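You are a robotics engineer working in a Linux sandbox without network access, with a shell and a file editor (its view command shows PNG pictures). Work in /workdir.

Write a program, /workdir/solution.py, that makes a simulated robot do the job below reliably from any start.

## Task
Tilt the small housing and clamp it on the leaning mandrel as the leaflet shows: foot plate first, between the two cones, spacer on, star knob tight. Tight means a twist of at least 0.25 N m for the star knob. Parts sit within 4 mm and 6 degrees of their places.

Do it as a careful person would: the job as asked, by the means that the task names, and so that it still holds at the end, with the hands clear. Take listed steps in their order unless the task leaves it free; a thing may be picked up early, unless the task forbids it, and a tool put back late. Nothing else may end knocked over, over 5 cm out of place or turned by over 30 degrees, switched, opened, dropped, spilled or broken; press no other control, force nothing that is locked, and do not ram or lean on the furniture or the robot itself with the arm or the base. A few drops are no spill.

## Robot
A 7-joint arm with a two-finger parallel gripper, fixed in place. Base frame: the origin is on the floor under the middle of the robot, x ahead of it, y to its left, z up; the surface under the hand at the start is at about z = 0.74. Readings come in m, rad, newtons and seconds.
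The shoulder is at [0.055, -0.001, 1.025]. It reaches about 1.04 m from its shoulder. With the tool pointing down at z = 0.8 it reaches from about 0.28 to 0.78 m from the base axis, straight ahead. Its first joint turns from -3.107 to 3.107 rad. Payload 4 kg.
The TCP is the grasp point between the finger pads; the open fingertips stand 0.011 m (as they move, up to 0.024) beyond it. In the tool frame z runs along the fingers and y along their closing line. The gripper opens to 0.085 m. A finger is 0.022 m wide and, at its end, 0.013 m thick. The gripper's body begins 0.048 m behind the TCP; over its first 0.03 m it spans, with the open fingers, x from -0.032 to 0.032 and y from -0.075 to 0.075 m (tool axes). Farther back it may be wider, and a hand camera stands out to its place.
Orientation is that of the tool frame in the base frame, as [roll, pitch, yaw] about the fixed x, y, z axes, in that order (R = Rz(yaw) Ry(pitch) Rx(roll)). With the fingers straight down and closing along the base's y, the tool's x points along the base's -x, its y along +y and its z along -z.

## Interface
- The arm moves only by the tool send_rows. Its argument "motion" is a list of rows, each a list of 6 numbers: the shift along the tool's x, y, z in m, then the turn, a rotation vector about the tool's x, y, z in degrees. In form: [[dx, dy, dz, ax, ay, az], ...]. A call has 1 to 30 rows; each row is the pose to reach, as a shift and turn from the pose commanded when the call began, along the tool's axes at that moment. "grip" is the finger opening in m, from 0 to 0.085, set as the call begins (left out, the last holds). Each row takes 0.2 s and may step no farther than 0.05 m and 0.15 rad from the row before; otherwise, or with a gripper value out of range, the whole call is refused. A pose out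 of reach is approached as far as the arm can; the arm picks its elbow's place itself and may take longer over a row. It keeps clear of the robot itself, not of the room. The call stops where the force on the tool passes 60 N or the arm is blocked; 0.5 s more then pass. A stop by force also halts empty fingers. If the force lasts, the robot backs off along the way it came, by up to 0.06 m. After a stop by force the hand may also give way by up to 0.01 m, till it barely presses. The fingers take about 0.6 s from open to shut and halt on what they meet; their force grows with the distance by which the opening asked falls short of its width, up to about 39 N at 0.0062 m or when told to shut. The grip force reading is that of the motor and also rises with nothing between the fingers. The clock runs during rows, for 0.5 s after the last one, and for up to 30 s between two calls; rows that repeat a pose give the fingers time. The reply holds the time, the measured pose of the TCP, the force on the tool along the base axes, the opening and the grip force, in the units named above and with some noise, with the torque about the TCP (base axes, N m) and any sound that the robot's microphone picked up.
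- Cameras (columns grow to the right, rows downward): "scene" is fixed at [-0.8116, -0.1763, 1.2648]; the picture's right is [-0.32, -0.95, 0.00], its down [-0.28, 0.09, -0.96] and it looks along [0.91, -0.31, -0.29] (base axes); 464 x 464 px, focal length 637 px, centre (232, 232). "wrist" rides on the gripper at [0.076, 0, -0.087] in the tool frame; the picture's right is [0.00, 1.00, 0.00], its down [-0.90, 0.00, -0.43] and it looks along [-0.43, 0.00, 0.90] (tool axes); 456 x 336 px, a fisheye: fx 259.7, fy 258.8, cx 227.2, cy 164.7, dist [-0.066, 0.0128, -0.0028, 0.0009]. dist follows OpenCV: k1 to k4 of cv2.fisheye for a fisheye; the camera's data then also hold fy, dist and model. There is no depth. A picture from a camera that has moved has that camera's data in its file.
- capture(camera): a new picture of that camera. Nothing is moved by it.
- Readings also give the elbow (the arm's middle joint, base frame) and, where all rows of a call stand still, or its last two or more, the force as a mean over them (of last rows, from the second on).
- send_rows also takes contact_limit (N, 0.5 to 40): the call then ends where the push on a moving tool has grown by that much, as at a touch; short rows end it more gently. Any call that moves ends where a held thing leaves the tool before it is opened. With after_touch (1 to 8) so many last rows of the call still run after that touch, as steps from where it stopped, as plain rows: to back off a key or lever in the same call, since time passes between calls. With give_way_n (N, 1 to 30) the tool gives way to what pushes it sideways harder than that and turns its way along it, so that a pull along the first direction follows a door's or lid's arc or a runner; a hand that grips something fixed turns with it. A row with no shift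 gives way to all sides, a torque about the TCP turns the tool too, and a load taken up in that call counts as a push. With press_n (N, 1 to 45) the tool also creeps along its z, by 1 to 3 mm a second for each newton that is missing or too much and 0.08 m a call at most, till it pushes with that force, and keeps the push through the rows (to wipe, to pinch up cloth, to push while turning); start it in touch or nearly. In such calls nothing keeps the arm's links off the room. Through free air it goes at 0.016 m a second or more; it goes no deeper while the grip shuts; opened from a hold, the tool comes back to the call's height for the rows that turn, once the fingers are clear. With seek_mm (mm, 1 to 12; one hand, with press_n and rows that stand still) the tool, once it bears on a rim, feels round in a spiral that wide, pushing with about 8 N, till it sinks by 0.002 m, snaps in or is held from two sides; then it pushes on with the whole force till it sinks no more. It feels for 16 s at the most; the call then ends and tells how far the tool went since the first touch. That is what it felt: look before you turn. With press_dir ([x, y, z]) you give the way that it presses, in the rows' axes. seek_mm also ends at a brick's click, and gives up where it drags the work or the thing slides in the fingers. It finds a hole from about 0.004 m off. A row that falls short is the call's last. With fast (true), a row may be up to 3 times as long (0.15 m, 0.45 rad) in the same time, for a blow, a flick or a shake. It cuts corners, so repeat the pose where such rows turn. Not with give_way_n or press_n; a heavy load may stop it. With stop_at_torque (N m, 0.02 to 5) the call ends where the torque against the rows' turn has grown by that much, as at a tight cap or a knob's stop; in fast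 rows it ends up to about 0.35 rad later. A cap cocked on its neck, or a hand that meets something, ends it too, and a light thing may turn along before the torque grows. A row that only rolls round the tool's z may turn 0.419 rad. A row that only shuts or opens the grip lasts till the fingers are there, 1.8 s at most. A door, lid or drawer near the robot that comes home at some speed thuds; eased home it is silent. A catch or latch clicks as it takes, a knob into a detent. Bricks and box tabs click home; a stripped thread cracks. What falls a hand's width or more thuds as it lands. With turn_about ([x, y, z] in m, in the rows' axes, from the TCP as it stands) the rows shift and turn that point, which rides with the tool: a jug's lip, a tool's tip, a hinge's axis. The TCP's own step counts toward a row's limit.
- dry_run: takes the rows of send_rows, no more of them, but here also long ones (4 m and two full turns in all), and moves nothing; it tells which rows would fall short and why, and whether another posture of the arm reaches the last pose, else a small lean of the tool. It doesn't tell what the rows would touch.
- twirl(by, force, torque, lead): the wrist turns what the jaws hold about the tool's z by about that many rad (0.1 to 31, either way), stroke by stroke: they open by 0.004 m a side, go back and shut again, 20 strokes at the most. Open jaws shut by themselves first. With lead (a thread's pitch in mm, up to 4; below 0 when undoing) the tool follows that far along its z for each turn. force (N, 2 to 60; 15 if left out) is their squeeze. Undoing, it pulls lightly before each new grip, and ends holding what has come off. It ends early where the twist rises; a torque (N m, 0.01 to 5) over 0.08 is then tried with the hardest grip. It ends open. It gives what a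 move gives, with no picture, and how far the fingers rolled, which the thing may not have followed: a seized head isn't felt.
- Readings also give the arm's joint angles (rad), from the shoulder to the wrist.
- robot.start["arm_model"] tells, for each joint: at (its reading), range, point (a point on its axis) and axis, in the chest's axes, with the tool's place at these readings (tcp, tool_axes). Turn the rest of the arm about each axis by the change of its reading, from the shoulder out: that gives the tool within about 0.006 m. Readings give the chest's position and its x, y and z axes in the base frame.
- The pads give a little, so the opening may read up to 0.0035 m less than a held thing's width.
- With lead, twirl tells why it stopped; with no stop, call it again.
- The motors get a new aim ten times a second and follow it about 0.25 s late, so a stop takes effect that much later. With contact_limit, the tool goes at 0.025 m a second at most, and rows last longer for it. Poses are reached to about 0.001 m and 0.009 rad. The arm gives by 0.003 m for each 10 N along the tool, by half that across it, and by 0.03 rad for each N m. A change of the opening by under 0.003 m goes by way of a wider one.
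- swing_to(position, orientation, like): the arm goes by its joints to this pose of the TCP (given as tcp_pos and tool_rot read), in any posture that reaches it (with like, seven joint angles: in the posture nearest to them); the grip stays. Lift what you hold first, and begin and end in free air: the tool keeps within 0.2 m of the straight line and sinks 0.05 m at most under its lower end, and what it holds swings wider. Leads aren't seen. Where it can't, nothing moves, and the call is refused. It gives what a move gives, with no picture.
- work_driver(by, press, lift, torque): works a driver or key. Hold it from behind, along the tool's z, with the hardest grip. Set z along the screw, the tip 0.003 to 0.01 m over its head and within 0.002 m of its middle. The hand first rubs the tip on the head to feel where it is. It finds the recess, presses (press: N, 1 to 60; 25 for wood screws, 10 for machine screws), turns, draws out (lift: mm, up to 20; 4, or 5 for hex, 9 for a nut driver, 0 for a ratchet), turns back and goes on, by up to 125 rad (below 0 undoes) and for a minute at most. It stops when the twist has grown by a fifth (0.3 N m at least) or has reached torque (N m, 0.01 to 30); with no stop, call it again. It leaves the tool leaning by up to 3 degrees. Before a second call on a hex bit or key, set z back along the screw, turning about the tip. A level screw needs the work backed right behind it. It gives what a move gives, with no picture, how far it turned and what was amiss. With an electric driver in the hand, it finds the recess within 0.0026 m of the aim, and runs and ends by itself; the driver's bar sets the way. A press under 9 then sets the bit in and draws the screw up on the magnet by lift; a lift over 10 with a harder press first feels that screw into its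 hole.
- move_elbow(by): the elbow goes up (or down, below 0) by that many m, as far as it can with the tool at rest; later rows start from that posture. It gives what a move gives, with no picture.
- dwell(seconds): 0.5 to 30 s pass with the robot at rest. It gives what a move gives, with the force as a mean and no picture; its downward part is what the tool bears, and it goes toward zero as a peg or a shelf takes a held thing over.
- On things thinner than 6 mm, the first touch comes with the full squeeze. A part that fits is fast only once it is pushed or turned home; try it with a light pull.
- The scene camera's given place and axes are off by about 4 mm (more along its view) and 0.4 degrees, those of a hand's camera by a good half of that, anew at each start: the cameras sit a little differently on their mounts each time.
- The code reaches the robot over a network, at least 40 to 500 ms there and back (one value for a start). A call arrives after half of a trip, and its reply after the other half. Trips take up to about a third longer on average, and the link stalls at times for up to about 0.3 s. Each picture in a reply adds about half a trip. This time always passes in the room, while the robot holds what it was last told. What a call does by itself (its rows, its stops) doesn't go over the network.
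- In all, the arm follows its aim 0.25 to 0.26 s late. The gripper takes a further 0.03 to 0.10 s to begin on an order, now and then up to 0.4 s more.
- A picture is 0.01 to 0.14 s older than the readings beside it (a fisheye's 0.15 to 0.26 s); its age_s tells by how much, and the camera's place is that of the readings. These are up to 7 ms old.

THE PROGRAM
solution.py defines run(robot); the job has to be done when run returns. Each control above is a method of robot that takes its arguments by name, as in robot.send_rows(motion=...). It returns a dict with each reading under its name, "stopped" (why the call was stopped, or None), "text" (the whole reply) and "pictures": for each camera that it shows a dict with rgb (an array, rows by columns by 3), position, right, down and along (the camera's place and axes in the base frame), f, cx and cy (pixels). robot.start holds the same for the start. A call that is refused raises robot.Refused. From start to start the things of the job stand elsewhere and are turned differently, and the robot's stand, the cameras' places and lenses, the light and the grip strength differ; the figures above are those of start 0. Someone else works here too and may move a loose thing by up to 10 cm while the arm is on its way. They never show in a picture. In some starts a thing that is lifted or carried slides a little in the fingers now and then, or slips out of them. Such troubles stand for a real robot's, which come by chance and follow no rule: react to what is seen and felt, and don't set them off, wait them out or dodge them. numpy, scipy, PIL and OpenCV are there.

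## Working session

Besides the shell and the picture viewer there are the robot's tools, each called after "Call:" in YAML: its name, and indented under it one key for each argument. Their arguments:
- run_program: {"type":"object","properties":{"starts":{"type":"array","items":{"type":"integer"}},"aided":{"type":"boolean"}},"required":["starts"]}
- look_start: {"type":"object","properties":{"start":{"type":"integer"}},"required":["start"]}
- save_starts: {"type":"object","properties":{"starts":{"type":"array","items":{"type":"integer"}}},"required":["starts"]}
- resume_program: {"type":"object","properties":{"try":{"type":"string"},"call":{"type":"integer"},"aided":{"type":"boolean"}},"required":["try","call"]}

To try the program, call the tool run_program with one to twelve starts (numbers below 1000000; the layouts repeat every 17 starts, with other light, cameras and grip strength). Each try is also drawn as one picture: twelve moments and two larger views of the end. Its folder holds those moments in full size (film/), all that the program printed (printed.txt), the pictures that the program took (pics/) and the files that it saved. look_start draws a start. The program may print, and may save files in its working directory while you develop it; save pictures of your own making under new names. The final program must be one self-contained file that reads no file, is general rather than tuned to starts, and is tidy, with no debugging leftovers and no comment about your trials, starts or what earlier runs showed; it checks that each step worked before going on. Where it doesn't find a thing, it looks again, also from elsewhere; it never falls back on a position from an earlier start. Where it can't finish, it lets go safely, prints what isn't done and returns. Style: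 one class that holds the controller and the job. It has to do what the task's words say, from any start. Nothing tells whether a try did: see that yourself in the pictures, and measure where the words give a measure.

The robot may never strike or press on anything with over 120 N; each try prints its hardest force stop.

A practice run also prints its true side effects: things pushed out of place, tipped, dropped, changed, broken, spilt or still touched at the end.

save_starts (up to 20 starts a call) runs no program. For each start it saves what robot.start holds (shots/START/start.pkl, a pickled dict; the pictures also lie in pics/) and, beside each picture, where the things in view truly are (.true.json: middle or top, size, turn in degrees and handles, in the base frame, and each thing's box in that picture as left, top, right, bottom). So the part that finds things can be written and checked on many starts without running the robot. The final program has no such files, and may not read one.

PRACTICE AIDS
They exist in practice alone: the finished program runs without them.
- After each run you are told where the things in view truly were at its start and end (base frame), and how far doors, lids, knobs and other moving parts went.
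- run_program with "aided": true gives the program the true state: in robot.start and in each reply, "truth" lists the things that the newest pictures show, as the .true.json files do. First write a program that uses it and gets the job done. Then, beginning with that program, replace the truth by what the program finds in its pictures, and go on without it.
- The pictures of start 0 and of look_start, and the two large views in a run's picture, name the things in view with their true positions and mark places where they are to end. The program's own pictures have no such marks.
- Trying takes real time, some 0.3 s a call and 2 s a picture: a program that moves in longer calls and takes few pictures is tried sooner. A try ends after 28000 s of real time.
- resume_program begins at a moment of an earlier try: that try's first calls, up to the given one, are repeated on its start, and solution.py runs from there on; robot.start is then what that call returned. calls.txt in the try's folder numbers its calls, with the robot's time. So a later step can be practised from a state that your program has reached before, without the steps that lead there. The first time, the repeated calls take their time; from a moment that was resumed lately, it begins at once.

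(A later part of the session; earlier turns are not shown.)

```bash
                return True
            if self.depth() > TIP - 0.004:
                break
            position = self.carrying(self.depth() + 0.004, axes)[0]
            aside = self.position - position + 0.15 * MM * self.force
            aside -= self.shaft[:, 2] * (aside @ self.shaft[:, 2])
            self.move(position + aside, axes, step=step)
        return False

    def line_up(self):
        """Brings the held part to just before the mandrel's tip."""
        self.measure_hold()
        if not self.mountable():
            raise InterruptedError(f"the {self.held.name} has shifted in the fingers")
        self.move(*self.carrying(TIP + 0.006), step=0.008)
        self.settle(*self.carrying(TIP + 0.006), within=0.5 * MM)

    def seek(self):
        self.send([[0] * 6] * 3, press_n=8, seek_mm=4, press_dir=(-self.hold[1][:, 2]).tolist())

    def slide_on(self, part):
        """Puts the held part over the tip and takes it down to its seat."""
        for attempt in range(4):
            self.line_up()
            entered = self.push(TIP - 0.025 if part is not SPACER else TIP - 0.02, limit=6, step=0.003)
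            if not entered and attempt and self.depth() > TIP - 0.004:
                self.seek()
                self.hold = (self.on_shaft(self.depth())[0] - self.position) @ self.axes, self.hold[1]
                entered = self.depth() < TIP - 0.002
            if entered or self.depth() < TIP - 0.008:
                break
            self.move(*self.carrying(TIP + 0.02), step=0.008)
        else:
            raise InterruptedError(f"the {part.name} does not go over the mandrel's tip")
        if part is ORANGE:
            self.push(0.092)
            self.swivel_up()
        self.seat()

    def swivel_up(self):
        """Lets the part on the shaft turn between the pads until the hand is upright, so that the
        palm passes over the shaft's tip."""
        origin, axes = self.held_pose()
        self.orbit(origin + axes[:, 2] * (self.held.band.height - 0.001), swivel(self.axes[:, 2], -UP))
        self.hold = (origin - self.position) @ self.axes, self.axes.T @ axes

    def skew(self, axes):
        """How far the housing's foot plate is turned from square with the mandrel."""
        return wrap(bearing(self.shaft.T @ axes[:, 0]), np.pi / 2)

    def seat(self):
        """Pushes the held part home along the mandrel and leaves it there."""
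        self.push(self.held.seat - 0.001, self.axes)
        if self.held is HOUSING:
            self.orbit(self.root, -self.skew(self.held_pose()[1]) * self.shaft[:, 2])
        self.let_go()
        self.back_off()

    def inspect(self, part):
        """Sees from the side how a part sits on the mandrel; None if it isn't on it."""
        axis, avoid = self.shaft[:, 2], [self.shaft[:, 2], -self.shaft[:, 2]]
        target = self.on_shaft(part.seat + 0.7 * part.height)[0]
        spread = [0.005, 0.002, 0.005, 0.02, 0.06, 0.1] if part is HOUSING else [0.001, 0.001, 0.005, 0.003, 0.003, 0.1]
        for _ in range(2):
            view, matches = self.look_at(target, avoid), []
            for depth, roll in product(np.arange(part.seat, TIP, 0.007), np.arange(3 if part.sides else 1) * 2 * np.pi / 3):
                origin, axes = self.on_shaft(depth)
                matches.append(refine([view], part, origin, axes @ turn(UP * roll / max(part.sides, 1)), self.mount,
                                      spread, self.shaft, self.fixture(), (5, 4, 3, 2, 1.5, 1.5)))
            best = max(matches, key=lambda match: match.merit)
            if best.merit > 0.45:
                best.depth = (best.origin - self.root) @ axis
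                return best
            avoid.append(view.axes[:, 2])
        return None

    def reach_on_shaft(self, part, depth):
        """Brings the open fingers round a part that sits on the mandrel."""
        axes = frame(-UP, -self.shaft[:, 2]) if part is ORANGE else self.facing(np.pi / 2 if part is HOUSING else 0.0)
        position = self.on_shaft(depth + part.band.height)[0] - axes[:, 2] * (fingertip(part.band.width) - part.band.bite)
        self.travel(position - 0.07 * axes[:, 2], axes)
        self.grip(OPEN if part is HOUSING else part.band.width + SPREAD)
        self.move(position, axes, step=0.005, contact_limit=6)
        self.settle(position, axes)

    def push_home(self, part, seen):
        """Takes a part that has stuck on the mandrel once more and seats it."""
        self.reach_on_shaft(part, seen.depth)
        self.grip(0)
        axes = turn(swivel(seen.axes[:, 2], self.shaft[:, 2])) @ seen.axes
        self.held, self.hold = part, ((self.on_shaft(seen.depth)[0] - self.position) @ self.axes, self.axes.T @ axes)
        self.seat()

    def start_thread(self):
        """Sets the held knob on the thread and turns it on until a light pull shows that it holds."""
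        axis = self.shaft[:, 2]
        for attempt in range(4):
            self.line_up()
            self.move(*self.carrying(TIP - 0.008), step=0.002, contact_limit=3)
            if attempt or self.depth() > TIP - 0.0015:
                self.seek()
            angle = min(4.0, self.state["joints allow a turn about the tool's z of"][0] - 0.5)
            rows = [[0, 0, 0, *np.degrees(-self.hold[1][:, 2] * a)] for a in np.linspace(0, angle, 31)[1:]]
            self.send(rows, turn_about=self.hold[0].tolist(), press_n=5, press_dir=(-self.hold[1][:, 2]).tolist(),
                      stop_at_torque=0.3)
            pressed = self.position, self.axes
            for _ in range(8):
                self.send([[*(0.001 * axis) @ self.axes, 0, 0, 0]] * 3)
                if self.force @ axis < -2.5:
                    self.let_go()
                    self.back_off(0.05)
                    return
            self.move(pressed[0] + 0.03 * axis, pressed[1], step=0.008)
            self.orbit(self.root, angle * axis)
        raise InterruptedError("the star knob does not take the thread")

    def tighten(self, depth):
        """Runs the knob down the thread until the twist has risen to TWIST."""
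        self.reach_on_shaft(KNOB, depth)
        axis, reach = self.shaft[:, 2], KNOB.band.height + fingertip(KNOB.band.width) - KNOB.band.bite
        for _ in range(6):
            self.read(self.robot.twirl(by=15, force=20, torque=TWIST, lead=1.75))
            tight = "torque asked" in (self.state["stopped"] or "")
            if tight:
                break
            depth = max(KNOB.seat, depth - self.state["fingers rolled"] * 1.75 * MM / (2 * np.pi))
            pose = self.on_shaft(depth + reach)[0], turn(swivel(self.axes[:, 2], -axis)) @ self.axes
            self.move(*pose, step=0.004)
            self.settle(*pose)
        self.grip(KNOB.band.width + SPREAD)
        self.back_off(0.05)
        if not tight:
            raise InterruptedError("the star knob does not get tight")

    # ------------------------------------------------------------------ the job

    def free_hand(self):
        """After trouble: leaves any held part on the mandrel or on the bench, and draws the open hand back."""
        try:
            if self.held is not None and self.on_mandrel(self.held_pose()[0], TIP - 0.008):
                self.let_go()
            elif self.held is not None:
                self.back_off(0.04)
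                self.set_down()
                return
        except InterruptedError as trouble:
            print(f"Trouble: {trouble}.")
        if self.held is not None:
            self.move(self.position * [1, 1, 0] + UP * BENCH, self.axes, step=0.005, contact_limit=3)
            self.let_go()
        self.back_off(0.04 if self.position[2] < CLEAR else 0.0)
        self.grip(OPEN)

    def on_mandrel(self, point, depth):
        x, y, z = (point - self.root) @ self.shaft
        return np.hypot(x, y) < 0.03 and z < depth

    def put_on(self, part):
        """Fetches a part and mounts it, until it is seen to sit in its place."""
        tight = part is not KNOB
        for _ in range(16):
            try:
                last = self.last_seen.get(part.name)
                seen = self.inspect(part) if last is not None and self.on_mandrel(last, TIP + part.height / 2 + 0.01) else None
                if seen is None:
                    self.fetch(part)
                    self.carry(*self.carrying(TIP + 0.035))
                    self.start_thread() if part is KNOB else self.slide_on(part)
                elif tight and seen.depth < part.seat + 0.005 and (part is not HOUSING or abs(self.skew(seen.axes)) < 0.09):
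                    self.mounted.append(part)
                    return
                elif part is KNOB:
                    self.tighten(seen.depth)
                    tight = True
                else:
                    self.push_home(part, seen)
            except InterruptedError as trouble:
                print(f"Trouble: {trouble}.")
                self.free_hand()
        raise RuntimeError(f"the {part.name} does not get into its place")

    def run(self):
        try:
            self.find_mandrel()
            for part in PARTS:
                self.locate(part)
            for part in PARTS:
                self.put_on(part)
            print("Done: the housing is clamped on the mandrel and the star knob is tight.")
        except (RuntimeError, InterruptedError, self.robot.Refused) as trouble:
            print(f"Stopped: {trouble}. Not mounted:", ", ".join(p.name for p in PARTS if p not in self.mounted))
            self.free_hand()
        self.move(self.gate(self.position, self.axes, CLEAR + 0.03), self.axes)
EOF
python3 - <<'EOF'
s=open('/workdir/dev/find.py').read()
s=s.replace('''        starts = [(middle - axes[:, 2] * part.height / 2, axes) for axes in nudged]
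    return sorted(matches, key=lambda match: -match.merit)
''','''        starts = [(middle - axes[:, 2] * part.height / 2, axes) for axes in nudged]
    return max(matches, key=lambda match: match.merit)


def at_rest(part, origin, axes):
    """A fitted pose, made plumb where the part stands flat on the bench or on the board."""
    middle = origin + axes[:, 2] * part.height / 2
    if part is SPACER and axes[2, 2] < 0:
        axes = axes * [1, -1, -1]
    floor = min((BENCH, BOARD), key=lambda z: abs(middle[2] - part.height / 2 - z))
    if axes[2, 2] > 0.997 and abs(middle[2] - part.height / 2 - floor) < 0.004:
        return np.array([*middle[:2], floor]), frame(UP, axes[:, 0])
    if not part.sides and abs(axes[2, 2]) < 0.999:
        axes = frame(axes[:, 2], UP)
    return middle - axes[:, 2] * part.height / 2, axes
''')
open('/workdir/dev/find.py','w').write(s)
s=open('/workdir/dev/see.py').read()
s=s.replace('''def finger_boxes(opening):
    """Boxes (centre, half size) in the tool frame that hold the fingers and the palm."""''','''PADS = [1, 4]


def finger_boxes(opening):
    """Boxes (centre, half size) in the tool frame that hold the palm and the fingers, with their PADS."""''')
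open('/workdir/dev/see.py','w').write(s)
s=open('/workdir/dev/harness.py').read()
s=s.replace('''hook('plan_grasp',lambda r,b,p,*a:print(tag(),' plan',p.name,mm(r.origin),'room %.0f lean %.0f cost %.2f'%(r.room*1e3,np.degrees(r.lean),r.cost)))''','''def pl(r,b,p):
        a=r.axes.T@j.loose[p.name][1][:,2]
        print(tag(),' plan',p.name,mm(r.spot),'tilt %.0f band %.0f slant %.0f lean %.0f cost %.2f'%(np.degrees(np.arccos(min(1,j.loose[p.name][1][2,2]))),r.band.height*1e3,np.degrees(np.arctan2(a[0],-a[2])),np.degrees(np.arcsin(r.axes[2,0])),r.cost))
    hook('plan_grasp',pl)
    def ex(r,b,p,*a):
        t=log.truth.get(_NAMES[p.name]); o=j.loose.get(p.name)
        print(tag(),' examine',p.name,r,r and 'tilt %.0f %s'%(np.degrees(np.arccos(min(1,o[1][2,2]))),true_err(p,*o,np.eye(3))),t and (t['centre'],t['tilt']))
    hook('examine',ex)
    hook('plan_set_down',lambda r,b:print(tag(),' setdown',mm(r[0]),'slant %.0f lean %.0f'%(np.degrees(j.slant()),np.degrees(np.arcsin(r[1][2,0])))))
    hook('set_down',lambda r,b:print(tag(),' set',j.joints.round(1)))''')
s=s.replace("j.held.grip","j.held.band.height")
s=s.replace("print(tag(),'SEAT',p.name,None if r is None else mm(r),","print(tag(),'SEAT',p.name,None if r is None else '%s merit %.2f skew %.0f'%(mm(r.depth),r.merit,np.degrees(j.skew(r.axes))),")
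s=s.replace("('Done','Stopped','slipped','left the','cpu')","('Done','Stopped','Trouble','left the hand','cpu')")
s=s.replace("mounted=[p.name for p in j.mounted],n=s.n)","mounted=[p.name for p in j.mounted],n=s.n,board=j.board)")
open('/workdir/dev/harness.py','w').write(s)
EOF
sh build.sh
cat > t18.py <<'EOF'
import sys,time; sys.path.insert(0,'/workdir')
from ds import *
import solution as S
from types import SimpleNamespace
C=cases(); R={(r[0],r[1]):r for r in pickle.load(open('t10.pkl','rb'))}
for c in C:
    if (c['run'],c['name']) not in R or R[c['run'],c['name']][4]<0.3: continue
    L=pickle.load(open(f"/workdir/runs/{c['run']}/log.pkl",'rb')); j=S.MandrelJob(SimpleNamespace(start=L[0][1]))
    j.accept_mandrel(SimpleNamespace(x=c['job']['mandrel'])); part={p.name:p for p in S.PARTS}[c['name']]
    j.mounted=S.PARTS[:S.PARTS.index(part)]
    for v in [c['wide'],*c['near']]: j.note_bench(v)
    r=R[c['run'],c['name']]; j.loose[part.name]=o,A=S.at_rest(part,r[2],r[3]); t0=time.time()
    rel=((o-j.root)@turn(UP*j.mandrel[3])*1e3).round()[:2]
    try:
        g=j.plan_grasp(part); a=g.axes.T@A[:,2]
        txt='band %.0f slant %.0f lean %.0f cost %.2f'%(g.band.height*1e3,np.degrees(np.arctan2(a[0],-a[2])),np.degrees(np.arcsin(g.axes[2,0])),g.cost)
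        j.position,j.axes=g.position,g.axes; j.joints=j.posture(g.position,g.axes); j.held=part; j.hold=(o-g.position)@g.axes,g.axes.T@A; j.state=dict(opening=g.band.width); del j.loose[part.name]
        if not j.mountable():
            p,a=j.plan_set_down(); txt+=' -> d%.0f r%.0f lean %.0f tilt %.0f'%(np.linalg.norm(p-g.position)*1e3,np.hypot(*p[:2])*1e3,np.degrees(np.arcsin(a[2,0])),np.degrees(np.arccos(min(1,(a@j.hold[1])[2,2]))))
    except (InterruptedError,RuntimeError) as e: txt=str(e)
    print(c['run'][9:],c['name'][:6],c['truth']['tilt'],rel,'r%.0f'%(np.hypot(*o[:2])*1e3),txt,'%.1fs'%(time.time()-t0))
EOF
sed -i 's/mandrel_bodies(m))$/mandrel_bodies(m)); M=[M]/' t10.py; python3 t10.py > /dev/null; python3 t18.py | sort -k2,2 -s
```

```text
1494 ../solution.py
1 housin 100 [257. -49.] r503 band 52 slant -54 lean 44 cost 4.60 -> d177 r504 lean -54 tilt 0 0.3s
10 housin 95 [336. -12.] r368 band 52 slant 60 lean -35 cost 3.60 -> d248 r530 lean 60 tilt 0 0.3s
13 housin 11 [220. -32.] r533 band 99 slant -6 lean -3 cost 0.74 0.3s
14 housin 100 [ 253. -108.] r456 band 3 slant -78 lean 22 cost 4.55 -> d55 r497 lean -46 tilt 32 0.5s
16 housin 95 [164. 107.] r707 band 3 slant 84 lean -11 cost 4.34 -> d236 r516 lean 63 tilt 21 0.5s
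2 housin 95 [-51. 196.] r767 band 52 slant -60 lean 35 cost 3.99 -> d147 r630 lean -60 tilt 0 0.3s
3 housin 95 [168. -48.] r510 band 3 slant -72 lean 23 cost 4.37 -> d50 r461 lean -46 tilt 26 0.3s
5 housin 92 [262.  54.] r621 band 52 slant -54 lean 38 cost 3.99 -> d288 r498 lean -54 tilt 0 0.2s
8 housin 95 [245. -57.] r458 band 3 slant -78 lean 17 cost 4.56 -> d145 r478 lean -46 tilt 32 0.4s
9 housin 95 [191.   1.] r531 band 3 slant 66 lean -29 cost 3.48 -> d149 r477 lean 60 tilt 6 0.3s
1 orange 0 [205.   8.] r577 band 25 slant -6 lean -6 cost 0.26 0.3s
10 orange 103 [131.  56.] r505 band 25 slant -48 lean 55 cost 3.41 -> d104 r544 lean -48 tilt 0 0.2s
13 orange 103 [  3. 152.] r803 band 25 slant -90 lean 14 cost 4.92 -> d289 r645 lean -57 tilt 33 0.4s
14 orange 0 [124.   3.] r612 band 25 slant 48 lean 48 cost 3.16 -> d139 r525 lean 48 tilt 0 0.8s
15 orange 0 [129.  19.] r523 band 25 slant -24 lean -24 cost 0.76 0.3s
16 orange 101 [103. 161.] r776 band 25 slant -42 lean 57 cost 3.44 -> d254 r518 lean -42 tilt 0 0.2s
17 orange 103 [150.  78.] r655 band 25 slant -60 lean 44 cost 3.72 -> d230 r617 lean -50 tilt 10 0.2s
2 orange 0 [212. -88.] r390 band 25 slant 0 lean 0 cost 0.00 0.2s
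3 orange 0 [212.  23.] r569 band 25 slant 0 lean 0 cost 0.05 0.2s
5 orange 102 [330. 196.] r753 band 25 slant 72 lean -31 cost 3.85 -> d227 r650 lean 69 tilt 3 0.2s
8 orange 86 [148.   4.] r553 band 25 slant 60 lean -26 cost 3.29 -> d158 r476 lean 60 tilt 0 0.2s
9 orange 103 [113. -31.] r538 band 25 slant 72 lean -30 cost 3.63 -> d119 r500 lean 69 tilt 3 0.2s
1 spacer 180 [89.  2.] r632 band 10 slant -42 lean -42 cost 3.69 -> d139 r532 lean -42 tilt 0 1.2s
10 spacer 0 [348. 146.] r524 band 10 slant 0 lean 0 cost 0.05 0.1s
13 spacer 0 [174.   3.] r586 band 10 slant -12 lean -12 cost 0.83 0.2s
14 spacer 0 [440. 146.] r676 band 10 slant 0 lean 0 cost 0.14 0.1s
16 spacer 180 [138.  52.] r661 band 10 slant -12 lean -12 cost 1.83 0.3s
17 spacer 180 [ 97. -24.] r642 band 10 slant 54 lean 54 cost 3.40 -> d109 r594 lean 54 tilt 0 0.8s
3 spacer 180 [199.  17.] r566 band 10 slant -6 lean -6 cost 0.25 0.2s
5 spacer 180 [ 74. -28.] r609 band 10 slant -42 lean -42 cost 4.13 -> d89 r519 lean -42 tilt 0 1.3s
8 spacer 0 [198.  14.] r541 band 10 slant -6 lean -6 cost 0.54 0.2s
9 spacer 90 [-14.  75.] r697 band 10 slant 54 lean -33 cost 5.76 -> d305 r584 lean 54 tilt 0 0.6s
1 star k 44 [ 41. -27.] r640 band 21 slant 0 lean 41 cost 2.33 0.3s
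10 star k 48 [-282. -249.] r687 band 21 slant 48 lean -1 cost 3.10 -> d101 r603 lean 48 tilt 0 0.6s
13 star k 180 [113. -89.] r546 band 21 slant 150 lean -32 cost 7.06 -> d196 r613 lean 63 tilt 87 0.4s
14 star k 48 [258. -68.] r491 band 21 slant -0 lean 48 cost 0.11 0.1s
15 star k 90 [ 205. -126.] r360 band 21 slant 90 lean -0 cost 4.05 -> d266 r619 lean 69 tilt 21 0.2s
16 star k 90 [ 77. 150.] r774 band 21 slant 90 lean -1 cost 5.74 -> d287 r501 lean 69 tilt 21 1.1s
17 star k 180 [274. 115.] r592 band 21 slant 138 lean -42 cost 6.52 -> d170 r614 lean 63 tilt 75 0.4s
2 star k 0 [-35. 109.] r686 band 21 slant -6 lean -6 cost 0.22 0.1s
3 star k 4 [ 56. -13.] r583 there is no room to take the star knob 0.8s
5 star k 90 [280. -66.] r499 band 21 slant -42 lean 49 cost 3.45 -> d257 r522 lean -42 tilt 0 0.1s
8 star k 0 [-192. -267.] r630 band 21 slant 0 lean 0 cost 0.00 0.1s
9 star k 90 [ 51. 141.] r718 band 21 slant 102 lean 11 cost 6.28 -> d75 r666 lean 69 tilt 33 0.8s
1 white  55 [252.  60.] r605 band 28 slant 48 lean -4 cost 3.33 -> d281 r536 lean 48 tilt 0 0.5s
10 white  180 [68. 15.] r508 there is no room to take the white cone 0.4s
13 white  180 [176.  47.] r624 band 28 slant 144 lean -36 cost 6.62 -> d137 r646 lean 69 tilt 75 0.6s
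14 white  6 [334.  95.] r632 band 28 slant -0 lean 5 cost 0.10 0.1s
15 white  180 [47. 96.] r631 band 28 slant 138 lean -42 cost 6.30 -> d151 r621 lean 69 tilt 69 0.5s
16 white  180 [380. -45.] r536 band 28 slant 150 lean -31 cost 6.68 -> d232 r503 lean 69 tilt 81 0.3s
17 white  180 [282. 171.] r631 band 28 slant 138 lean -43 cost 6.48 -> d128 r615 lean 69 tilt 69 0.6s
2 white  180 [166.  11.] r500 band 28 slant 138 lean -40 cost 6.42 -> d138 r620 lean 69 tilt 69 0.3s
3 white  55 [295.   8.] r545 band 28 slant -42 lean 14 cost 3.46 -> d104 r471 lean -42 tilt 0 0.2s
5 white  0 [174.   7.] r599 band 28 slant -12 lean -12 cost 0.80 0.3s
8 white  55 [97. 47.] r614 band 28 slant -0 lean 51 cost 0.35 0.1s
9 white  0 [261. -92.] r419 band 28 slant 0 lean 0 cost 0.00 0.1s
```

```bash
cd /workdir; ls; ls dev; wc -l dev/{vis,see,shapes,find,kin,ctl,job,harness}.py; cat dev/build.sh
```

```text
__pycache__
dev
pics
runs
shots
solution.py
start0
a.png
b.png
base.py
build.sh
c1.py
calls.py
ctl.py
ds.py
ds_hou.png
ds_ora.png
ds_spa.png
ds_sta.png
ds_whi.png
dv.py
e1.py
find.py
harness.py
job.py
kin.py
lib.py
m3.py
m4.py
m5.py
m6.py
met.py
met2.py
mont.py
old1
s0.png
s1.png
see.py
shapes.py
survey.py
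t1.py
t10.pkl
t10.py
t11.py
t12.py
t13.py
t14.py
t15.py
t16.py
t17.py
t18.py
t2.py
t3.pkl
t3.py
t4.py
t5.py
t6.py
t7.py
t7b.py
t7c.py
t8.py
t9.py
t_tail.py
vis.py
w0.png
w1.png
x0.py
x1_tail.py
x2.pkl
x2_tail.py
  180 dev/vis.py
  174 dev/see.py
   86 dev/shapes.py
  137 dev/find.py
   37 dev/kin.py
  294 dev/ctl.py
  518 dev/job.py
   68 dev/harness.py
 1494 total
cd /workdir/dev
cat vis.py see.py shapes.py find.py kin.py ctl.py job.py ${1:-harness.py} > ../solution.py && python3 -m py_compile ../solution.py && wc -l ../solution.py
```

```bash
cd /workdir/dev; cat vis.py see.py shapes.py
```

```text
from itertools import product
from types import SimpleNamespace as Record

import cv2
import numpy as np
from scipy.spatial.transform import Rotation

MM = 1e-3
UP = np.array([0.0, 0.0, 1.0])


def unit(v):
    v = np.asarray(v, float)
    return v / np.linalg.norm(v, axis=-1, keepdims=True)


def turn(rotvec):
    return Rotation.from_rotvec(rotvec).as_matrix()


def rotvec(matrix):
    return Rotation.from_matrix(matrix).as_rotvec()


def level(angle):
    return np.array([np.cos(angle), np.sin(angle), 0.0])


def frame(z, towards):
    """Axes with the given z, and x as near to `towards` as it can be."""
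    z = unit(z)
    x = unit(towards - z * np.dot(towards, z))
    return np.column_stack([x, np.cross(z, x), z])


def loop(xy, height):
    """Points and tangents of a closed level curve (given in mm)."""
    points = np.column_stack([xy, np.full(len(xy), height)]) * MM
    return points, unit(np.roll(points, -1, 0) - np.roll(points, 1, 0))


def circle(radius, height, count=40):
    a = np.linspace(0, 2 * np.pi, count, endpoint=False)
    return loop(radius * np.column_stack([np.cos(a), np.sin(a)]), height)


def solid(profile, bore, curves, walls):
    """A turned body: outer profile (radius, height), bore radius, its sharp edges and
    the stretches of wall whose silhouette can be seen, all in mm."""
    profile = np.array(profile, float) * MM
    flank = []
    for (r0, h0), (r1, h1) in walls:
        count = max(2, int(abs(h1 - h0) / 3))
        for t in (np.arange(count) + 0.5) / count:
            flank.append([(r0 + t * (r1 - r0)) * MM, (h0 + t * (h1 - h0)) * MM, (r1 - r0) / (h1 - h0)])
    return Record(radii=profile[:, 0], heights=profile[:, 1] + 1e-7 * np.arange(len(profile)), bore=bore * MM,
                  points=np.vstack([c[0] for c in curves]), tangents=np.vstack([c[1] for c in curves]),
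                  flank=np.array(flank).reshape(-1, 3))


def hidden_by(shape, points, eye):
    """Which points the shape hides from the eye; all in the shape's own frame."""
    ray = unit(eye - points)
    middle = UP * (shape.heights[0] + shape.heights[-1]) / 2
    size = np.hypot(shape.radii.max(), (shape.heights[-1] - shape.heights[0]) / 2)
    nearest = np.sum((middle - points) * ray, axis=1)
    first, last = np.maximum(nearest - size, 0), np.maximum(nearest + size, 0)
    steps = first[:, None] + (last - first)[:, None] * np.linspace(0.08, 1, 40) ** 1.6
    q = points[:, None] + ray[:, None] * steps[..., None]
    r, h, skin = np.hypot(q[..., 0], q[..., 1]), q[..., 2], 0.25 * MM
    outer = np.minimum(np.interp(h - skin, shape.heights, shape.radii, 0, 0),
                       np.interp(h + skin, shape.heights, shape.radii, 0, 0))
    return ((r < outer - skin) & (r > shape.bore + skin)).any(axis=1)


def outline(shape, eye):
    """Visible edge points of a shape with their tangents, in its own frame."""
    r, h, slope = shape.flank.T
    cosine = (r + slope * (eye[2] - h)) / max(np.hypot(eye[0], eye[1]), 1e-6)
    seen = np.abs(cosine) < 0.9
    points, tangents = [shape.points], [shape.tangents]
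    for side in (-1, 1):
        a = np.arctan2(eye[1], eye[0]) + side * np.arccos(cosine[seen])
        out = np.column_stack([np.cos(a), np.sin(a), np.zeros(len(a))])
        points.append(out * r[seen, None] + UP * h[seen, None])
        tangents.append(unit(out * slope[seen, None] + UP))
    points, tangents = np.vstack(points), np.vstack(tangents)
    keep = ~hidden_by(shape, points, eye)
    return points[keep], tangents[keep]


def camera_pose(view, mount):
    return view.position + view.axes @ mount[:3], view.axes @ turn(mount[3:])


def project(view, points, mount):
    position, axes = camera_pose(view, mount)
    c = (points - position) @ axes
    r = np.hypot(c[..., 0], c[..., 1]) + 1e-12
    angle = np.arctan2(r, c[..., 2])
    if view.dist is None:
        reach = np.tan(np.minimum(angle, 1.5))
    else:
        reach = angle * np.polyval([*view.dist[::-1], 1.0], np.minimum(angle, 1.5) ** 2)
    return view.centre + view.focal * c[..., :2] * (reach / r)[..., None]


def sample(image, pixels):
    """Bilinear look-up; zero outside the picture."""
    flat = pixels.reshape(-1, 2).astype(np.float32)
    count = len(flat)
    flat = np.vstack([flat, np.zeros((-count % 512 or 512, 2), np.float32)]).reshape(-1, 512, 2)
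    values = cv2.remap(image, flat, None, cv2.INTER_LINEAR)
    return values.reshape(-1, *image.shape[2:])[:count].reshape(*pixels.shape[:-1], *image.shape[2:])


def nearest_edges(view, pixels, normals, reach):
    """Offset (px) along each normal to the likeliest edge, and how far to trust it."""
    offsets = np.arange(-np.ceil(reach) - 1.5, np.ceil(reach) + 1.6, 0.5)
    line = pixels[:, None] + normals[:, None] * offsets[:, None]
    along = normals[:, None, ::-1] * [1.2, -1.2]
    colour = sum(sample(view.image, line + k * along) for k in (-1, 0, 1)) / 3
    slope = np.linalg.norm(colour[:, 2:] - colour[:, :-2], axis=2)
    offsets = offsets[1:-1]
    peak = (slope[:, 1:-1] >= slope[:, :-2]) & (slope[:, 1:-1] > slope[:, 2:])
    merit = peak * np.sqrt(slope[:, 1:-1]) * np.exp(-0.5 * (offsets[1:-1] / (0.7 * reach)) ** 2)
    k, rows = merit.argmax(axis=1) + 1, np.arange(len(pixels))
    before, top, after = slope[rows, k - 1], slope[rows, k], slope[rows, k + 1]
    shift = offsets[k] + 0.25 * (before - after) / np.minimum(before - 2 * top + after, -1e-6)
    trust = np.clip((top - 3) / 12, 0, 1) * (merit.max(axis=1) > 0)
    return np.clip(shift, -reach - 2, reach + 2), trust


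def match(view, bodies, mount, reach, others=()):
    """Pairs the visible edge points of the bodies (shape, origin, axes) with edges of the picture."""
    eye = camera_pose(view, mount)[0]
    pairs = []
    for index, (shape, origin, axes) in enumerate(bodies):
        local, tangents = outline(shape, (eye - origin) @ axes)
        points = origin + local @ axes.T
        pixels = project(view, points, mount)
        along = project(view, points + 0.1 * MM * tangents @ axes.T, mount) - pixels
        keep = sample(view.free, pixels) > 0.99
        for other, at, turned in [*bodies[:index], *bodies[index + 1:], *others]:
            keep &= ~hidden_by(other, (points - at) @ turned, (eye - at) @ turned)
        if keep.any():
            normals = unit(along[keep] + 1e-12)[:, ::-1] * [1, -1]
            shift, trust = nearest_edges(view, pixels[keep], normals, reach)
            pairs.append(Record(view=view, body=index, local=local[keep], normals=normals, trust=trust,
                                pixels=pixels[keep] + normals * shift[:, None]))
    return pairs


def fit(place, start, spread, views, reaches, others=(), usual=0.0):
    """Fits parameters to the edges in the views. place(x) gives the bodies and the camera's
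    mounting error; `spread` is how far each parameter may be from `usual`."""
    start, spread = np.array(start, float), np.array(spread, float)
    x = start.copy()

    def misses(values):
        bodies, mount = place(values)
        return np.concatenate([np.sum(p.normals * (project(
            p.view, bodies[p.body][1] + p.local @ bodies[p.body][2].T, mount) - p.pixels), axis=1) for p in pairs])

    for reach in reaches:
        pairs = [p for view in views for p in match(view, *place(x), reach, others)]
        if not pairs:
            return Record(x=start, support=0.0, count=0, sigma=spread, pairs=[])
        trust = np.concatenate([p.trust for p in pairs])
        miss = misses(x)
        jacobian = np.column_stack([(misses(x + 1e-3 * step) - miss) / 1e-3 for step in np.diag(spread)])
        step = np.zeros(len(x))
        for _ in range(6):
            weight = trust / (1 + ((miss + jacobian @ step) / (0.3 * reach)) ** 2) ** 2
            normal = jacobian.T @ (jacobian * weight[:, None]) + np.eye(len(x))
            step = -np.linalg.solve(normal, jacobian.T @ (weight * miss) + (x - usual) / spread)
        x = x + step * spread
    support = float(np.mean(trust * (np.abs(misses(x)) < 1.0)))
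    return Record(x=x, support=support, count=len(trust), pairs=pairs,
                  sigma=spread * np.sqrt(np.diag(np.linalg.inv(normal))))


def ramp(value, low, high):
    return np.clip((value - low) / (high - low), 0, 1)


PADS = [1, 4]


def finger_boxes(opening):
    """Boxes (centre, half size) in the tool frame that hold the palm and the fingers, with their PADS."""
    reach = fingertip(opening)
    boxes = [((0, 0, -0.065), (0.019, 0.04, 0.017))]
    for side in (-1, 1):
        boxes.append(((0, side * (opening / 2 + 0.0065), reach - 0.019), (0.011, 0.0065, 0.019)))
        boxes.append(((0, side * (opening / 2 + 0.016), reach - 0.055), (0.0175, 0.018, 0.014)))
        boxes.append(((0, side * (opening / 4 + 0.034), -0.058), (0.0175, 0.022, 0.01)))
    return np.array(boxes)


def fingertip(opening):
    """How far the fingertips stand beyond the TCP at this opening."""
    return np.sqrt(0.0572 ** 2 - (opening / 2 - 0.005) ** 2) - 0.0322


def picture_pose(picture):
    axes = np.column_stack([picture[k] for k in ("right", "down", "along")])
    return np.array(picture["position"], float), Rotation.from_matrix(axes).as_matrix()


def make_view(picture, pose, hand=None):
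    """A picture with its camera, colour classes and edge maps. `hand` is (TCP, axes, opening)
    for the wrist camera, whose picture shows the fingers."""
    rgb = picture["rgb"].astype(np.float32)
    view = Record(rgb=picture["rgb"], position=pose[0], axes=pose[1], dist=picture.get("dist"),
                  focal=np.array([picture["f"], picture.get("fy", picture["f"])]),
                  centre=np.array([picture["cx"], picture["cy"]]),
                  image=cv2.GaussianBlur(rgb, (0, 0), 0.6), free=np.zeros(rgb.shape[:2], np.float32))
    view.free[3:-3, 3:-3] = 1
    if hand is not None:
        tcp, axes, opening = hand
        rows, columns = np.indices(rgb.shape[:2])
        view.free[np.hypot(columns - view.centre[0], rows - view.centre[1]) > 0.97 * view.focal[0]] = 0
        corners = np.array([(x, y, z) for x in (-1, 0, 1) for y in (-1, 0, 1) for z in (-1, 0, 1)])
        for centre, half in finger_boxes(opening):
            pixels = project(view, tcp + (centre + corners * half) @ axes.T, NO_ERROR)
            hull = cv2.convexHull(pixels.round().astype(np.int32))
            cv2.fillConvexPoly(view.free, hull, 0)
            cv2.polylines(view.free, [hull], True, 0, 7)
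    view.classes = colour_classes(view)
    view.edges = edge_maps(view.image) * view.free[..., None]
    return view


def colour_classes(view):
    """How much each pixel looks like each material, with the green bench as the colour reference."""
    spots = grid(np.array([0, 0, BENCH]), 1.0, 0.015)
    pixels = project(view, spots[np.hypot(spots[:, 0], spots[:, 1]) > 0.3], NO_ERROR)
    seen = sample(view.image, pixels[sample(view.free, pixels) > 0.99]) + 1
    if len(seen) < 50:
        seen = view.image[::4, ::4].reshape(-1, 3) + 1
    green = 2 * seen[:, 1] / (seen[:, 0] + seen[:, 2]) * (seen[:, 1] > seen[:, 2]) * (seen[:, 1] > 40)
    bench = np.median(seen[green >= np.percentile(green, 70)], axis=0)
    r, g, b = np.moveaxis((view.image + 4) / (bench + 4) * np.float32([0.81, 1, 0.85]), 2, 0)
    red, blue = np.log(r / g), np.log(b / g)
    grey = ramp(np.hypot(red, blue), 0.19, 0.10)
    classes = {
        "blue": ramp(blue, 0.3, 0.55),
        "orange": ramp(red, 0.32, 0.48) * ramp(blue, -0.15, -0.3),
        "white": grey * ramp(g, 0.95, 1.2),
        "black": ramp(g, 0.9, 0.7) * ramp(np.abs(red), 0.17, 0.1) * ramp(np.abs(blue), 0.35, 0.25),
        "brass": ramp(-blue - 1.5 * red, 0.1, 0.25) * ramp(red, -0.05, 0.03),
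        "green": ramp(np.hypot(red + 0.21, blue + 0.17), 0.19, 0.11),
        "wood": ramp(np.hypot(red - 0.15, blue + 0.33), 0.24, 0.16) * ramp(g, 0.6, 0.8),
    }
    classes["ground"] = np.maximum(classes["green"], classes["wood"])
    classes["steel"] = 1 - np.max([classes[name] for name in ("ground", "blue", "orange")], axis=0)
    return {name: (value * view.free).astype(np.float32) for name, value in classes.items()}


def edge_maps(image):
    """For eight directions, how clearly an edge with that normal lies at or next to each pixel."""
    gx, gy = cv2.Sobel(image, cv2.CV_32F, 1, 0) / 8, cv2.Sobel(image, cv2.CV_32F, 0, 1) / 8
    slopes = [np.linalg.norm(gx * np.cos(a) + gy * np.sin(a), axis=2) for a in np.arange(8) * np.pi / 8]
    maps = [ramp(slopes[k] - 2 * slopes[k - 4], 2, 12).astype(np.float32) for k in range(8)]
    return np.dstack([cv2.GaussianBlur(cv2.dilate(m, np.ones((2, 2))), (0, 0), 0.9) for m in maps])


def grid(centre, half, step):
    offsets = np.arange(-half, half + step / 2, step)
    return centre + np.stack(np.meshgrid(offsets, offsets, [0.0], indexing="ij"), axis=-1).reshape(-1, 3)


def plan_of(view, image, centre, half, step, mount):
    """An image of this view, redrawn as a plan of the level of `centre`; with each cell's place."""
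    spots = grid(centre, half, step)
    spots = spots.reshape(round(len(spots) ** 0.5), -1, 3)
    return sample(image, project(view, spots, mount)), spots


def patches(mask, least, bridge):
    """The corners (row, column) of each patch that has at least so many cells once gaps are bridged."""
    mask = cv2.morphologyEx(mask.astype(np.uint8), cv2.MORPH_OPEN, np.ones((3, 3), np.uint8))
    mask = cv2.morphologyEx(mask, cv2.MORPH_CLOSE, np.ones((bridge, bridge), np.uint8))
    contours = cv2.findContours(mask, cv2.RETR_EXTERNAL, cv2.CHAIN_APPROX_SIMPLE)[0]
    return [cv2.convexHull(contour) for contour in contours if cv2.contourArea(contour) >= least]


def filled(mask, least, bridge):
    hulls = np.zeros(mask.shape, np.uint8)
    for corners in patches(mask, least, bridge):
        cv2.fillConvexPoly(hulls, corners, 1)
    return hulls


def uncovered(view, bodies, mount):
    """The pixels that show none of the bodies."""
    mask = np.ones(view.free.shape, np.float32)
    for shape, origin, axes in bodies:
        rings = [project(view, origin + circle(r / MM + 2, h / MM, 16)[0] @ axes.T, mount)
                 for r, h in zip(shape.radii, shape.heights)]
        for pair in zip(rings, rings[1:]):
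            cv2.fillConvexPoly(mask, cv2.convexHull(np.vstack(pair).round().astype(np.int32)), 0)
    return mask


def survey(view, bodies, mount):
    """Plans of the bench in 1 cm cells: where the view shows it bare, how far it extends, and
    where the leaflet stands over it."""
    open_view = uncovered(view, bodies, mount)
    image = np.dstack([view.classes["green"], view.classes["white"] * open_view])
    plan, spots = plan_of(view, image, UP * BENCH, 1.0, 0.01, mount)
    bare = plan[..., 0] > 0.5
    leaflet = filled((plan[..., 1] > 0.5) & (np.hypot(spots[..., 0], spots[..., 1]) > 0.5), 130, 3)
    return Record(spots=spots, bare=bare, extent=filled(bare, 200, 9), leaflet=leaflet, open_view=open_view)


def blobs(view, colour, centre, half, size, mount, others=()):
    """Places on the level of `centre` where a colour is densest over a patch of this size, on the
    bench and apart from the other bodies: (strength, place), the strongest first."""
    bench = survey(view, others, mount)
    plan, spots = plan_of(view, view.classes[colour] * bench.open_view, centre, half, size / 5, mount)
    allowed = cv2.erode(bench.extent, np.ones((3, 3), np.uint8)) & ~bench.leaflet
    plan = cv2.GaussianBlur(plan * sample(allowed.astype(np.float32), (spots[..., 1::-1] + 1) / 0.01), (0, 0), 2.0)
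    peaks = (plan == cv2.dilate(plan, np.ones((7, 7)))) & (plan > 0.03) & (np.hypot(spots[..., 0], spots[..., 1]) < 1.0)
    if not peaks.any():
        return []
    ring = project(view, spots[peaks][:, None] + circle(1.3 * size / MM, 0, 16)[0], mount)
    ground, alike = (sample(image, ring).mean(axis=1) for image in (view.classes["ground"], view.classes[colour] * bench.open_view))
    strength = plan[peaks] * ramp(ground, 0.05, 0.4) * (1 - 0.7 * ramp(alike, 0.05, 0.3))
    return [(strength[k], spots[peaks][k]) for k in np.argsort(-strength) if strength[k] > 0.03]


def best_shift(view, bodies, mount, half, ways=np.eye(3)[:2], gap=0.0):
    """Slides the bodies along two ways, by `gap` at least, to where their edges match best:
    (score, shift)."""
    eye = camera_pose(view, mount)[0]
    points, tangents = [], []
    for shape, origin, axes in bodies:
        local, along = outline(shape, (eye - origin) @ axes)
        points.append(origin + local @ axes.T)
        tangents.append(along @ axes.T)
    stride = 1 + sum(map(len, points)) // 120
    points, tangents = np.vstack(points)[::stride], np.vstack(tangents)[::stride]
    pixels = project(view, points, mount)
    along = project(view, points + 0.1 * MM * tangents, mount) - pixels
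    bins = np.round(np.arctan2(-along[:, 0], along[:, 1]) * 8 / np.pi).astype(int) % 8
    flow = np.stack([project(view, points + MM * way, mount) - pixels for way in ways]) / MM
    shifts = grid(np.zeros(3), half, max(half / 50, 1.5 / np.linalg.norm(flow, axis=2).mean(axis=1).max()))[:, :2]
    shifts = shifts[np.linalg.norm(shifts, axis=1) >= gap]
    moved = np.round(pixels + np.tensordot(shifts, flow, 1)).astype(int)
    moved = np.clip(moved, 0, np.array(view.free.shape[::-1]) - 1)
    scores = view.edges[moved[..., 1], moved[..., 0], bins].mean(axis=1)
    return scores.max(), shifts[scores.argmax()] @ ways


BENCH = 0.74
BOARD = BENCH + 0.009
NO_ERROR = np.zeros(6)

SHAFT = solid([(33, -85), (33, 0), (8, 0), (8, 145), (6, 148), (6, 162)], -1,
              [circle(32.7, 0, 60), circle(5.0, 162, 24), circle(7.9, 144.3, 24)],
              [((8, 5), (8, 144)), ((5.9, 149), (5.9, 160))])
FOOT = solid([(71, 0), (71, 12), (50, 12), (50, 80)], -1, [circle(71, 2, 70), circle(71, 12, 70)], [])
PEG = solid([(8, 0), (8, 26)], -1, [circle(7, 26, 24)], [])
PEG_PLACES = (-0.085, 0.0, 0.085)
BOARD_HALF = np.array([0.13, 0.045])
TIP = 0.162
LEAN = np.radians(40)
ROOT_HEIGHT = 0.1035


def mandrel_bodies(x):
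    """x: the middle of the disc's face, heading, lean, and the foot's offset from its usual place."""
    axes = frame(level(x[3]) * np.cos(x[4]) + UP * np.sin(x[4]), UP)
    foot = np.array([x[0], x[1], BENCH]) + turn(UP * x[3]) @ (x[5:8] + [-0.0345, 0, 0])
    return [(SHAFT, x[:3], axes), (FOOT, foot, np.eye(3))]


WRIST_BOXES = np.array([((0, 0, -0.066), (0.032, 0.075, 0.018)),
                        ((0, 0, -0.11), (0.04, 0.045, 0.035)),
                        ((0, 0, -0.23), (0.047, 0.047, 0.09)),
                        ((0.07, 0, -0.098), (0.032, 0.02, 0.027)),
                        ((-0.05, 0, -0.115), (0.018, 0.025, 0.025)),
                        ((0.06, 0, -0.158), (0.028, 0.048, 0.018))])


def star(height):
    a = np.linspace(0, 2 * np.pi, 60, endpoint=False)
    return loop((22.3 + 1.65 * np.cos(5 * a))[:, None] * np.column_stack([np.cos(a), np.sin(a)]), height)


def foot_plate(height):
    along = np.array([-24, -22, -12, -8, -4, 0, 4, 8, 12, 22, 24])
    side = np.column_stack([np.full(len(along), 33.8), along, np.full(len(along), height)]) * MM
    quarters = [turn(UP * k * np.pi / 2) for k in range(4)]
    return np.vstack([side @ q.T for q in quarters]), np.repeat([q[:, 1] for q in quarters], len(along), axis=0)


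def part(name, colour, shape, share, floor, seat, bands, slant, sides=0):
    """A loose part. At least `share` of its outline has its colour; it usually stands on `floor`.
    Mounted, its lower face is `seat` from the mandrel's disc. The pads can take it by its bands:
    (height over that face, width, how far the fingertips reach past it), all in mm. For mounting
    they take the first, with the hand within `slant` degrees of its axis. `sides`: 0 if it is round."""
    bands = [Record(height=h * MM, width=w * MM, bite=b * MM) for h, w, b in bands]
    return Record(name=name, colour=colour, shape=shape, share=share, floor=floor, seat=seat * MM, bands=bands,
                  band=bands[0], slant=np.radians(slant), sides=sides, height=shape.heights[-1], radius=shape.radii.max())


ORANGE = part("orange cone", "orange", solid(
    [(28, 0), (28, 9.6), (21.5, 9.6), (21.5, 34), (12.6, 54)], 8.3,
    [circle(28, 0), circle(28, 9.6), circle(21.5, 9.6), circle(12.6, 54), circle(8.4, 53, 30), circle(8.4, 0, 30)],
    [((21.5, 12), (21.5, 33)), ((20.6, 36), (13.5, 52))]),
    share=0.6, floor=BOARD, seat=0, bands=[(25, 43, 8), (5, 56, 11)], slant=25)
HOUSING = part("housing", "steel", solid(
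    [(34, 0), (34, 6), (25, 6), (25, 110)], 22.3,
    [foot_plate(6), foot_plate(0), circle(25, 110, 50), circle(22.3, 110, 50), circle(22.3, 0)],
    [((25, 12), (25, 108))]),
    share=0.15, floor=BENCH, seat=10, bands=[(99, 50, 11), (52, 50, 11), (3, 68, 11)], slant=25, sides=4)
WHITE = part("white cone", "white", solid(
    [(13, 0), (21.5, 18), (21.5, 22), (28, 22), (28, 34)], 8.3,
    [circle(13, 0, 30), circle(28, 22.4), circle(28, 34, 60), circle(8.2, 33.6, 30), circle(8.2, 0, 24)],
    [((13, 0), (21.5, 18)), ((28, 23), (28, 33))]),
    share=0.7, floor=BOARD, seat=98, bands=[(28, 56, 11)], slant=13)
SPACER = part("spacer", "brass", solid(
    [(15, 0), (15, 16)], 8.3,
    [circle(14.9, 0.3), circle(14.9, 16), circle(8.3, 16, 30), circle(8.3, 0, 24)],
    [((15, 1), (15, 15))]),
    share=0.3, floor=BOARD, seat=132, bands=[(9.5, 30, 6.5)], slant=13)
KNOB = part("star knob", "black", solid(
    [(12, 0), (12, 12), (21, 12), (21, 28)], 6,
    [star(28), star(12), circle(6.3, 28, 20), circle(12, 0, 36), circle(6.3, 0, 20)],
    [((12, 1), (12, 11))]),
    share=0.65, floor=BENCH, seat=148, bands=[(21, 48, 12)], slant=20, sides=5)
PARTS = [ORANGE, HOUSING, WHITE, SPACER, KNOB]


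def underside(part, axes):
    """How far the part's lowest point lies under the middle of its lower face."""
    return np.max(part.shape.radii * np.hypot(axes[2, 0], axes[2, 1]) - part.shape.heights * axes[2, 2])
```

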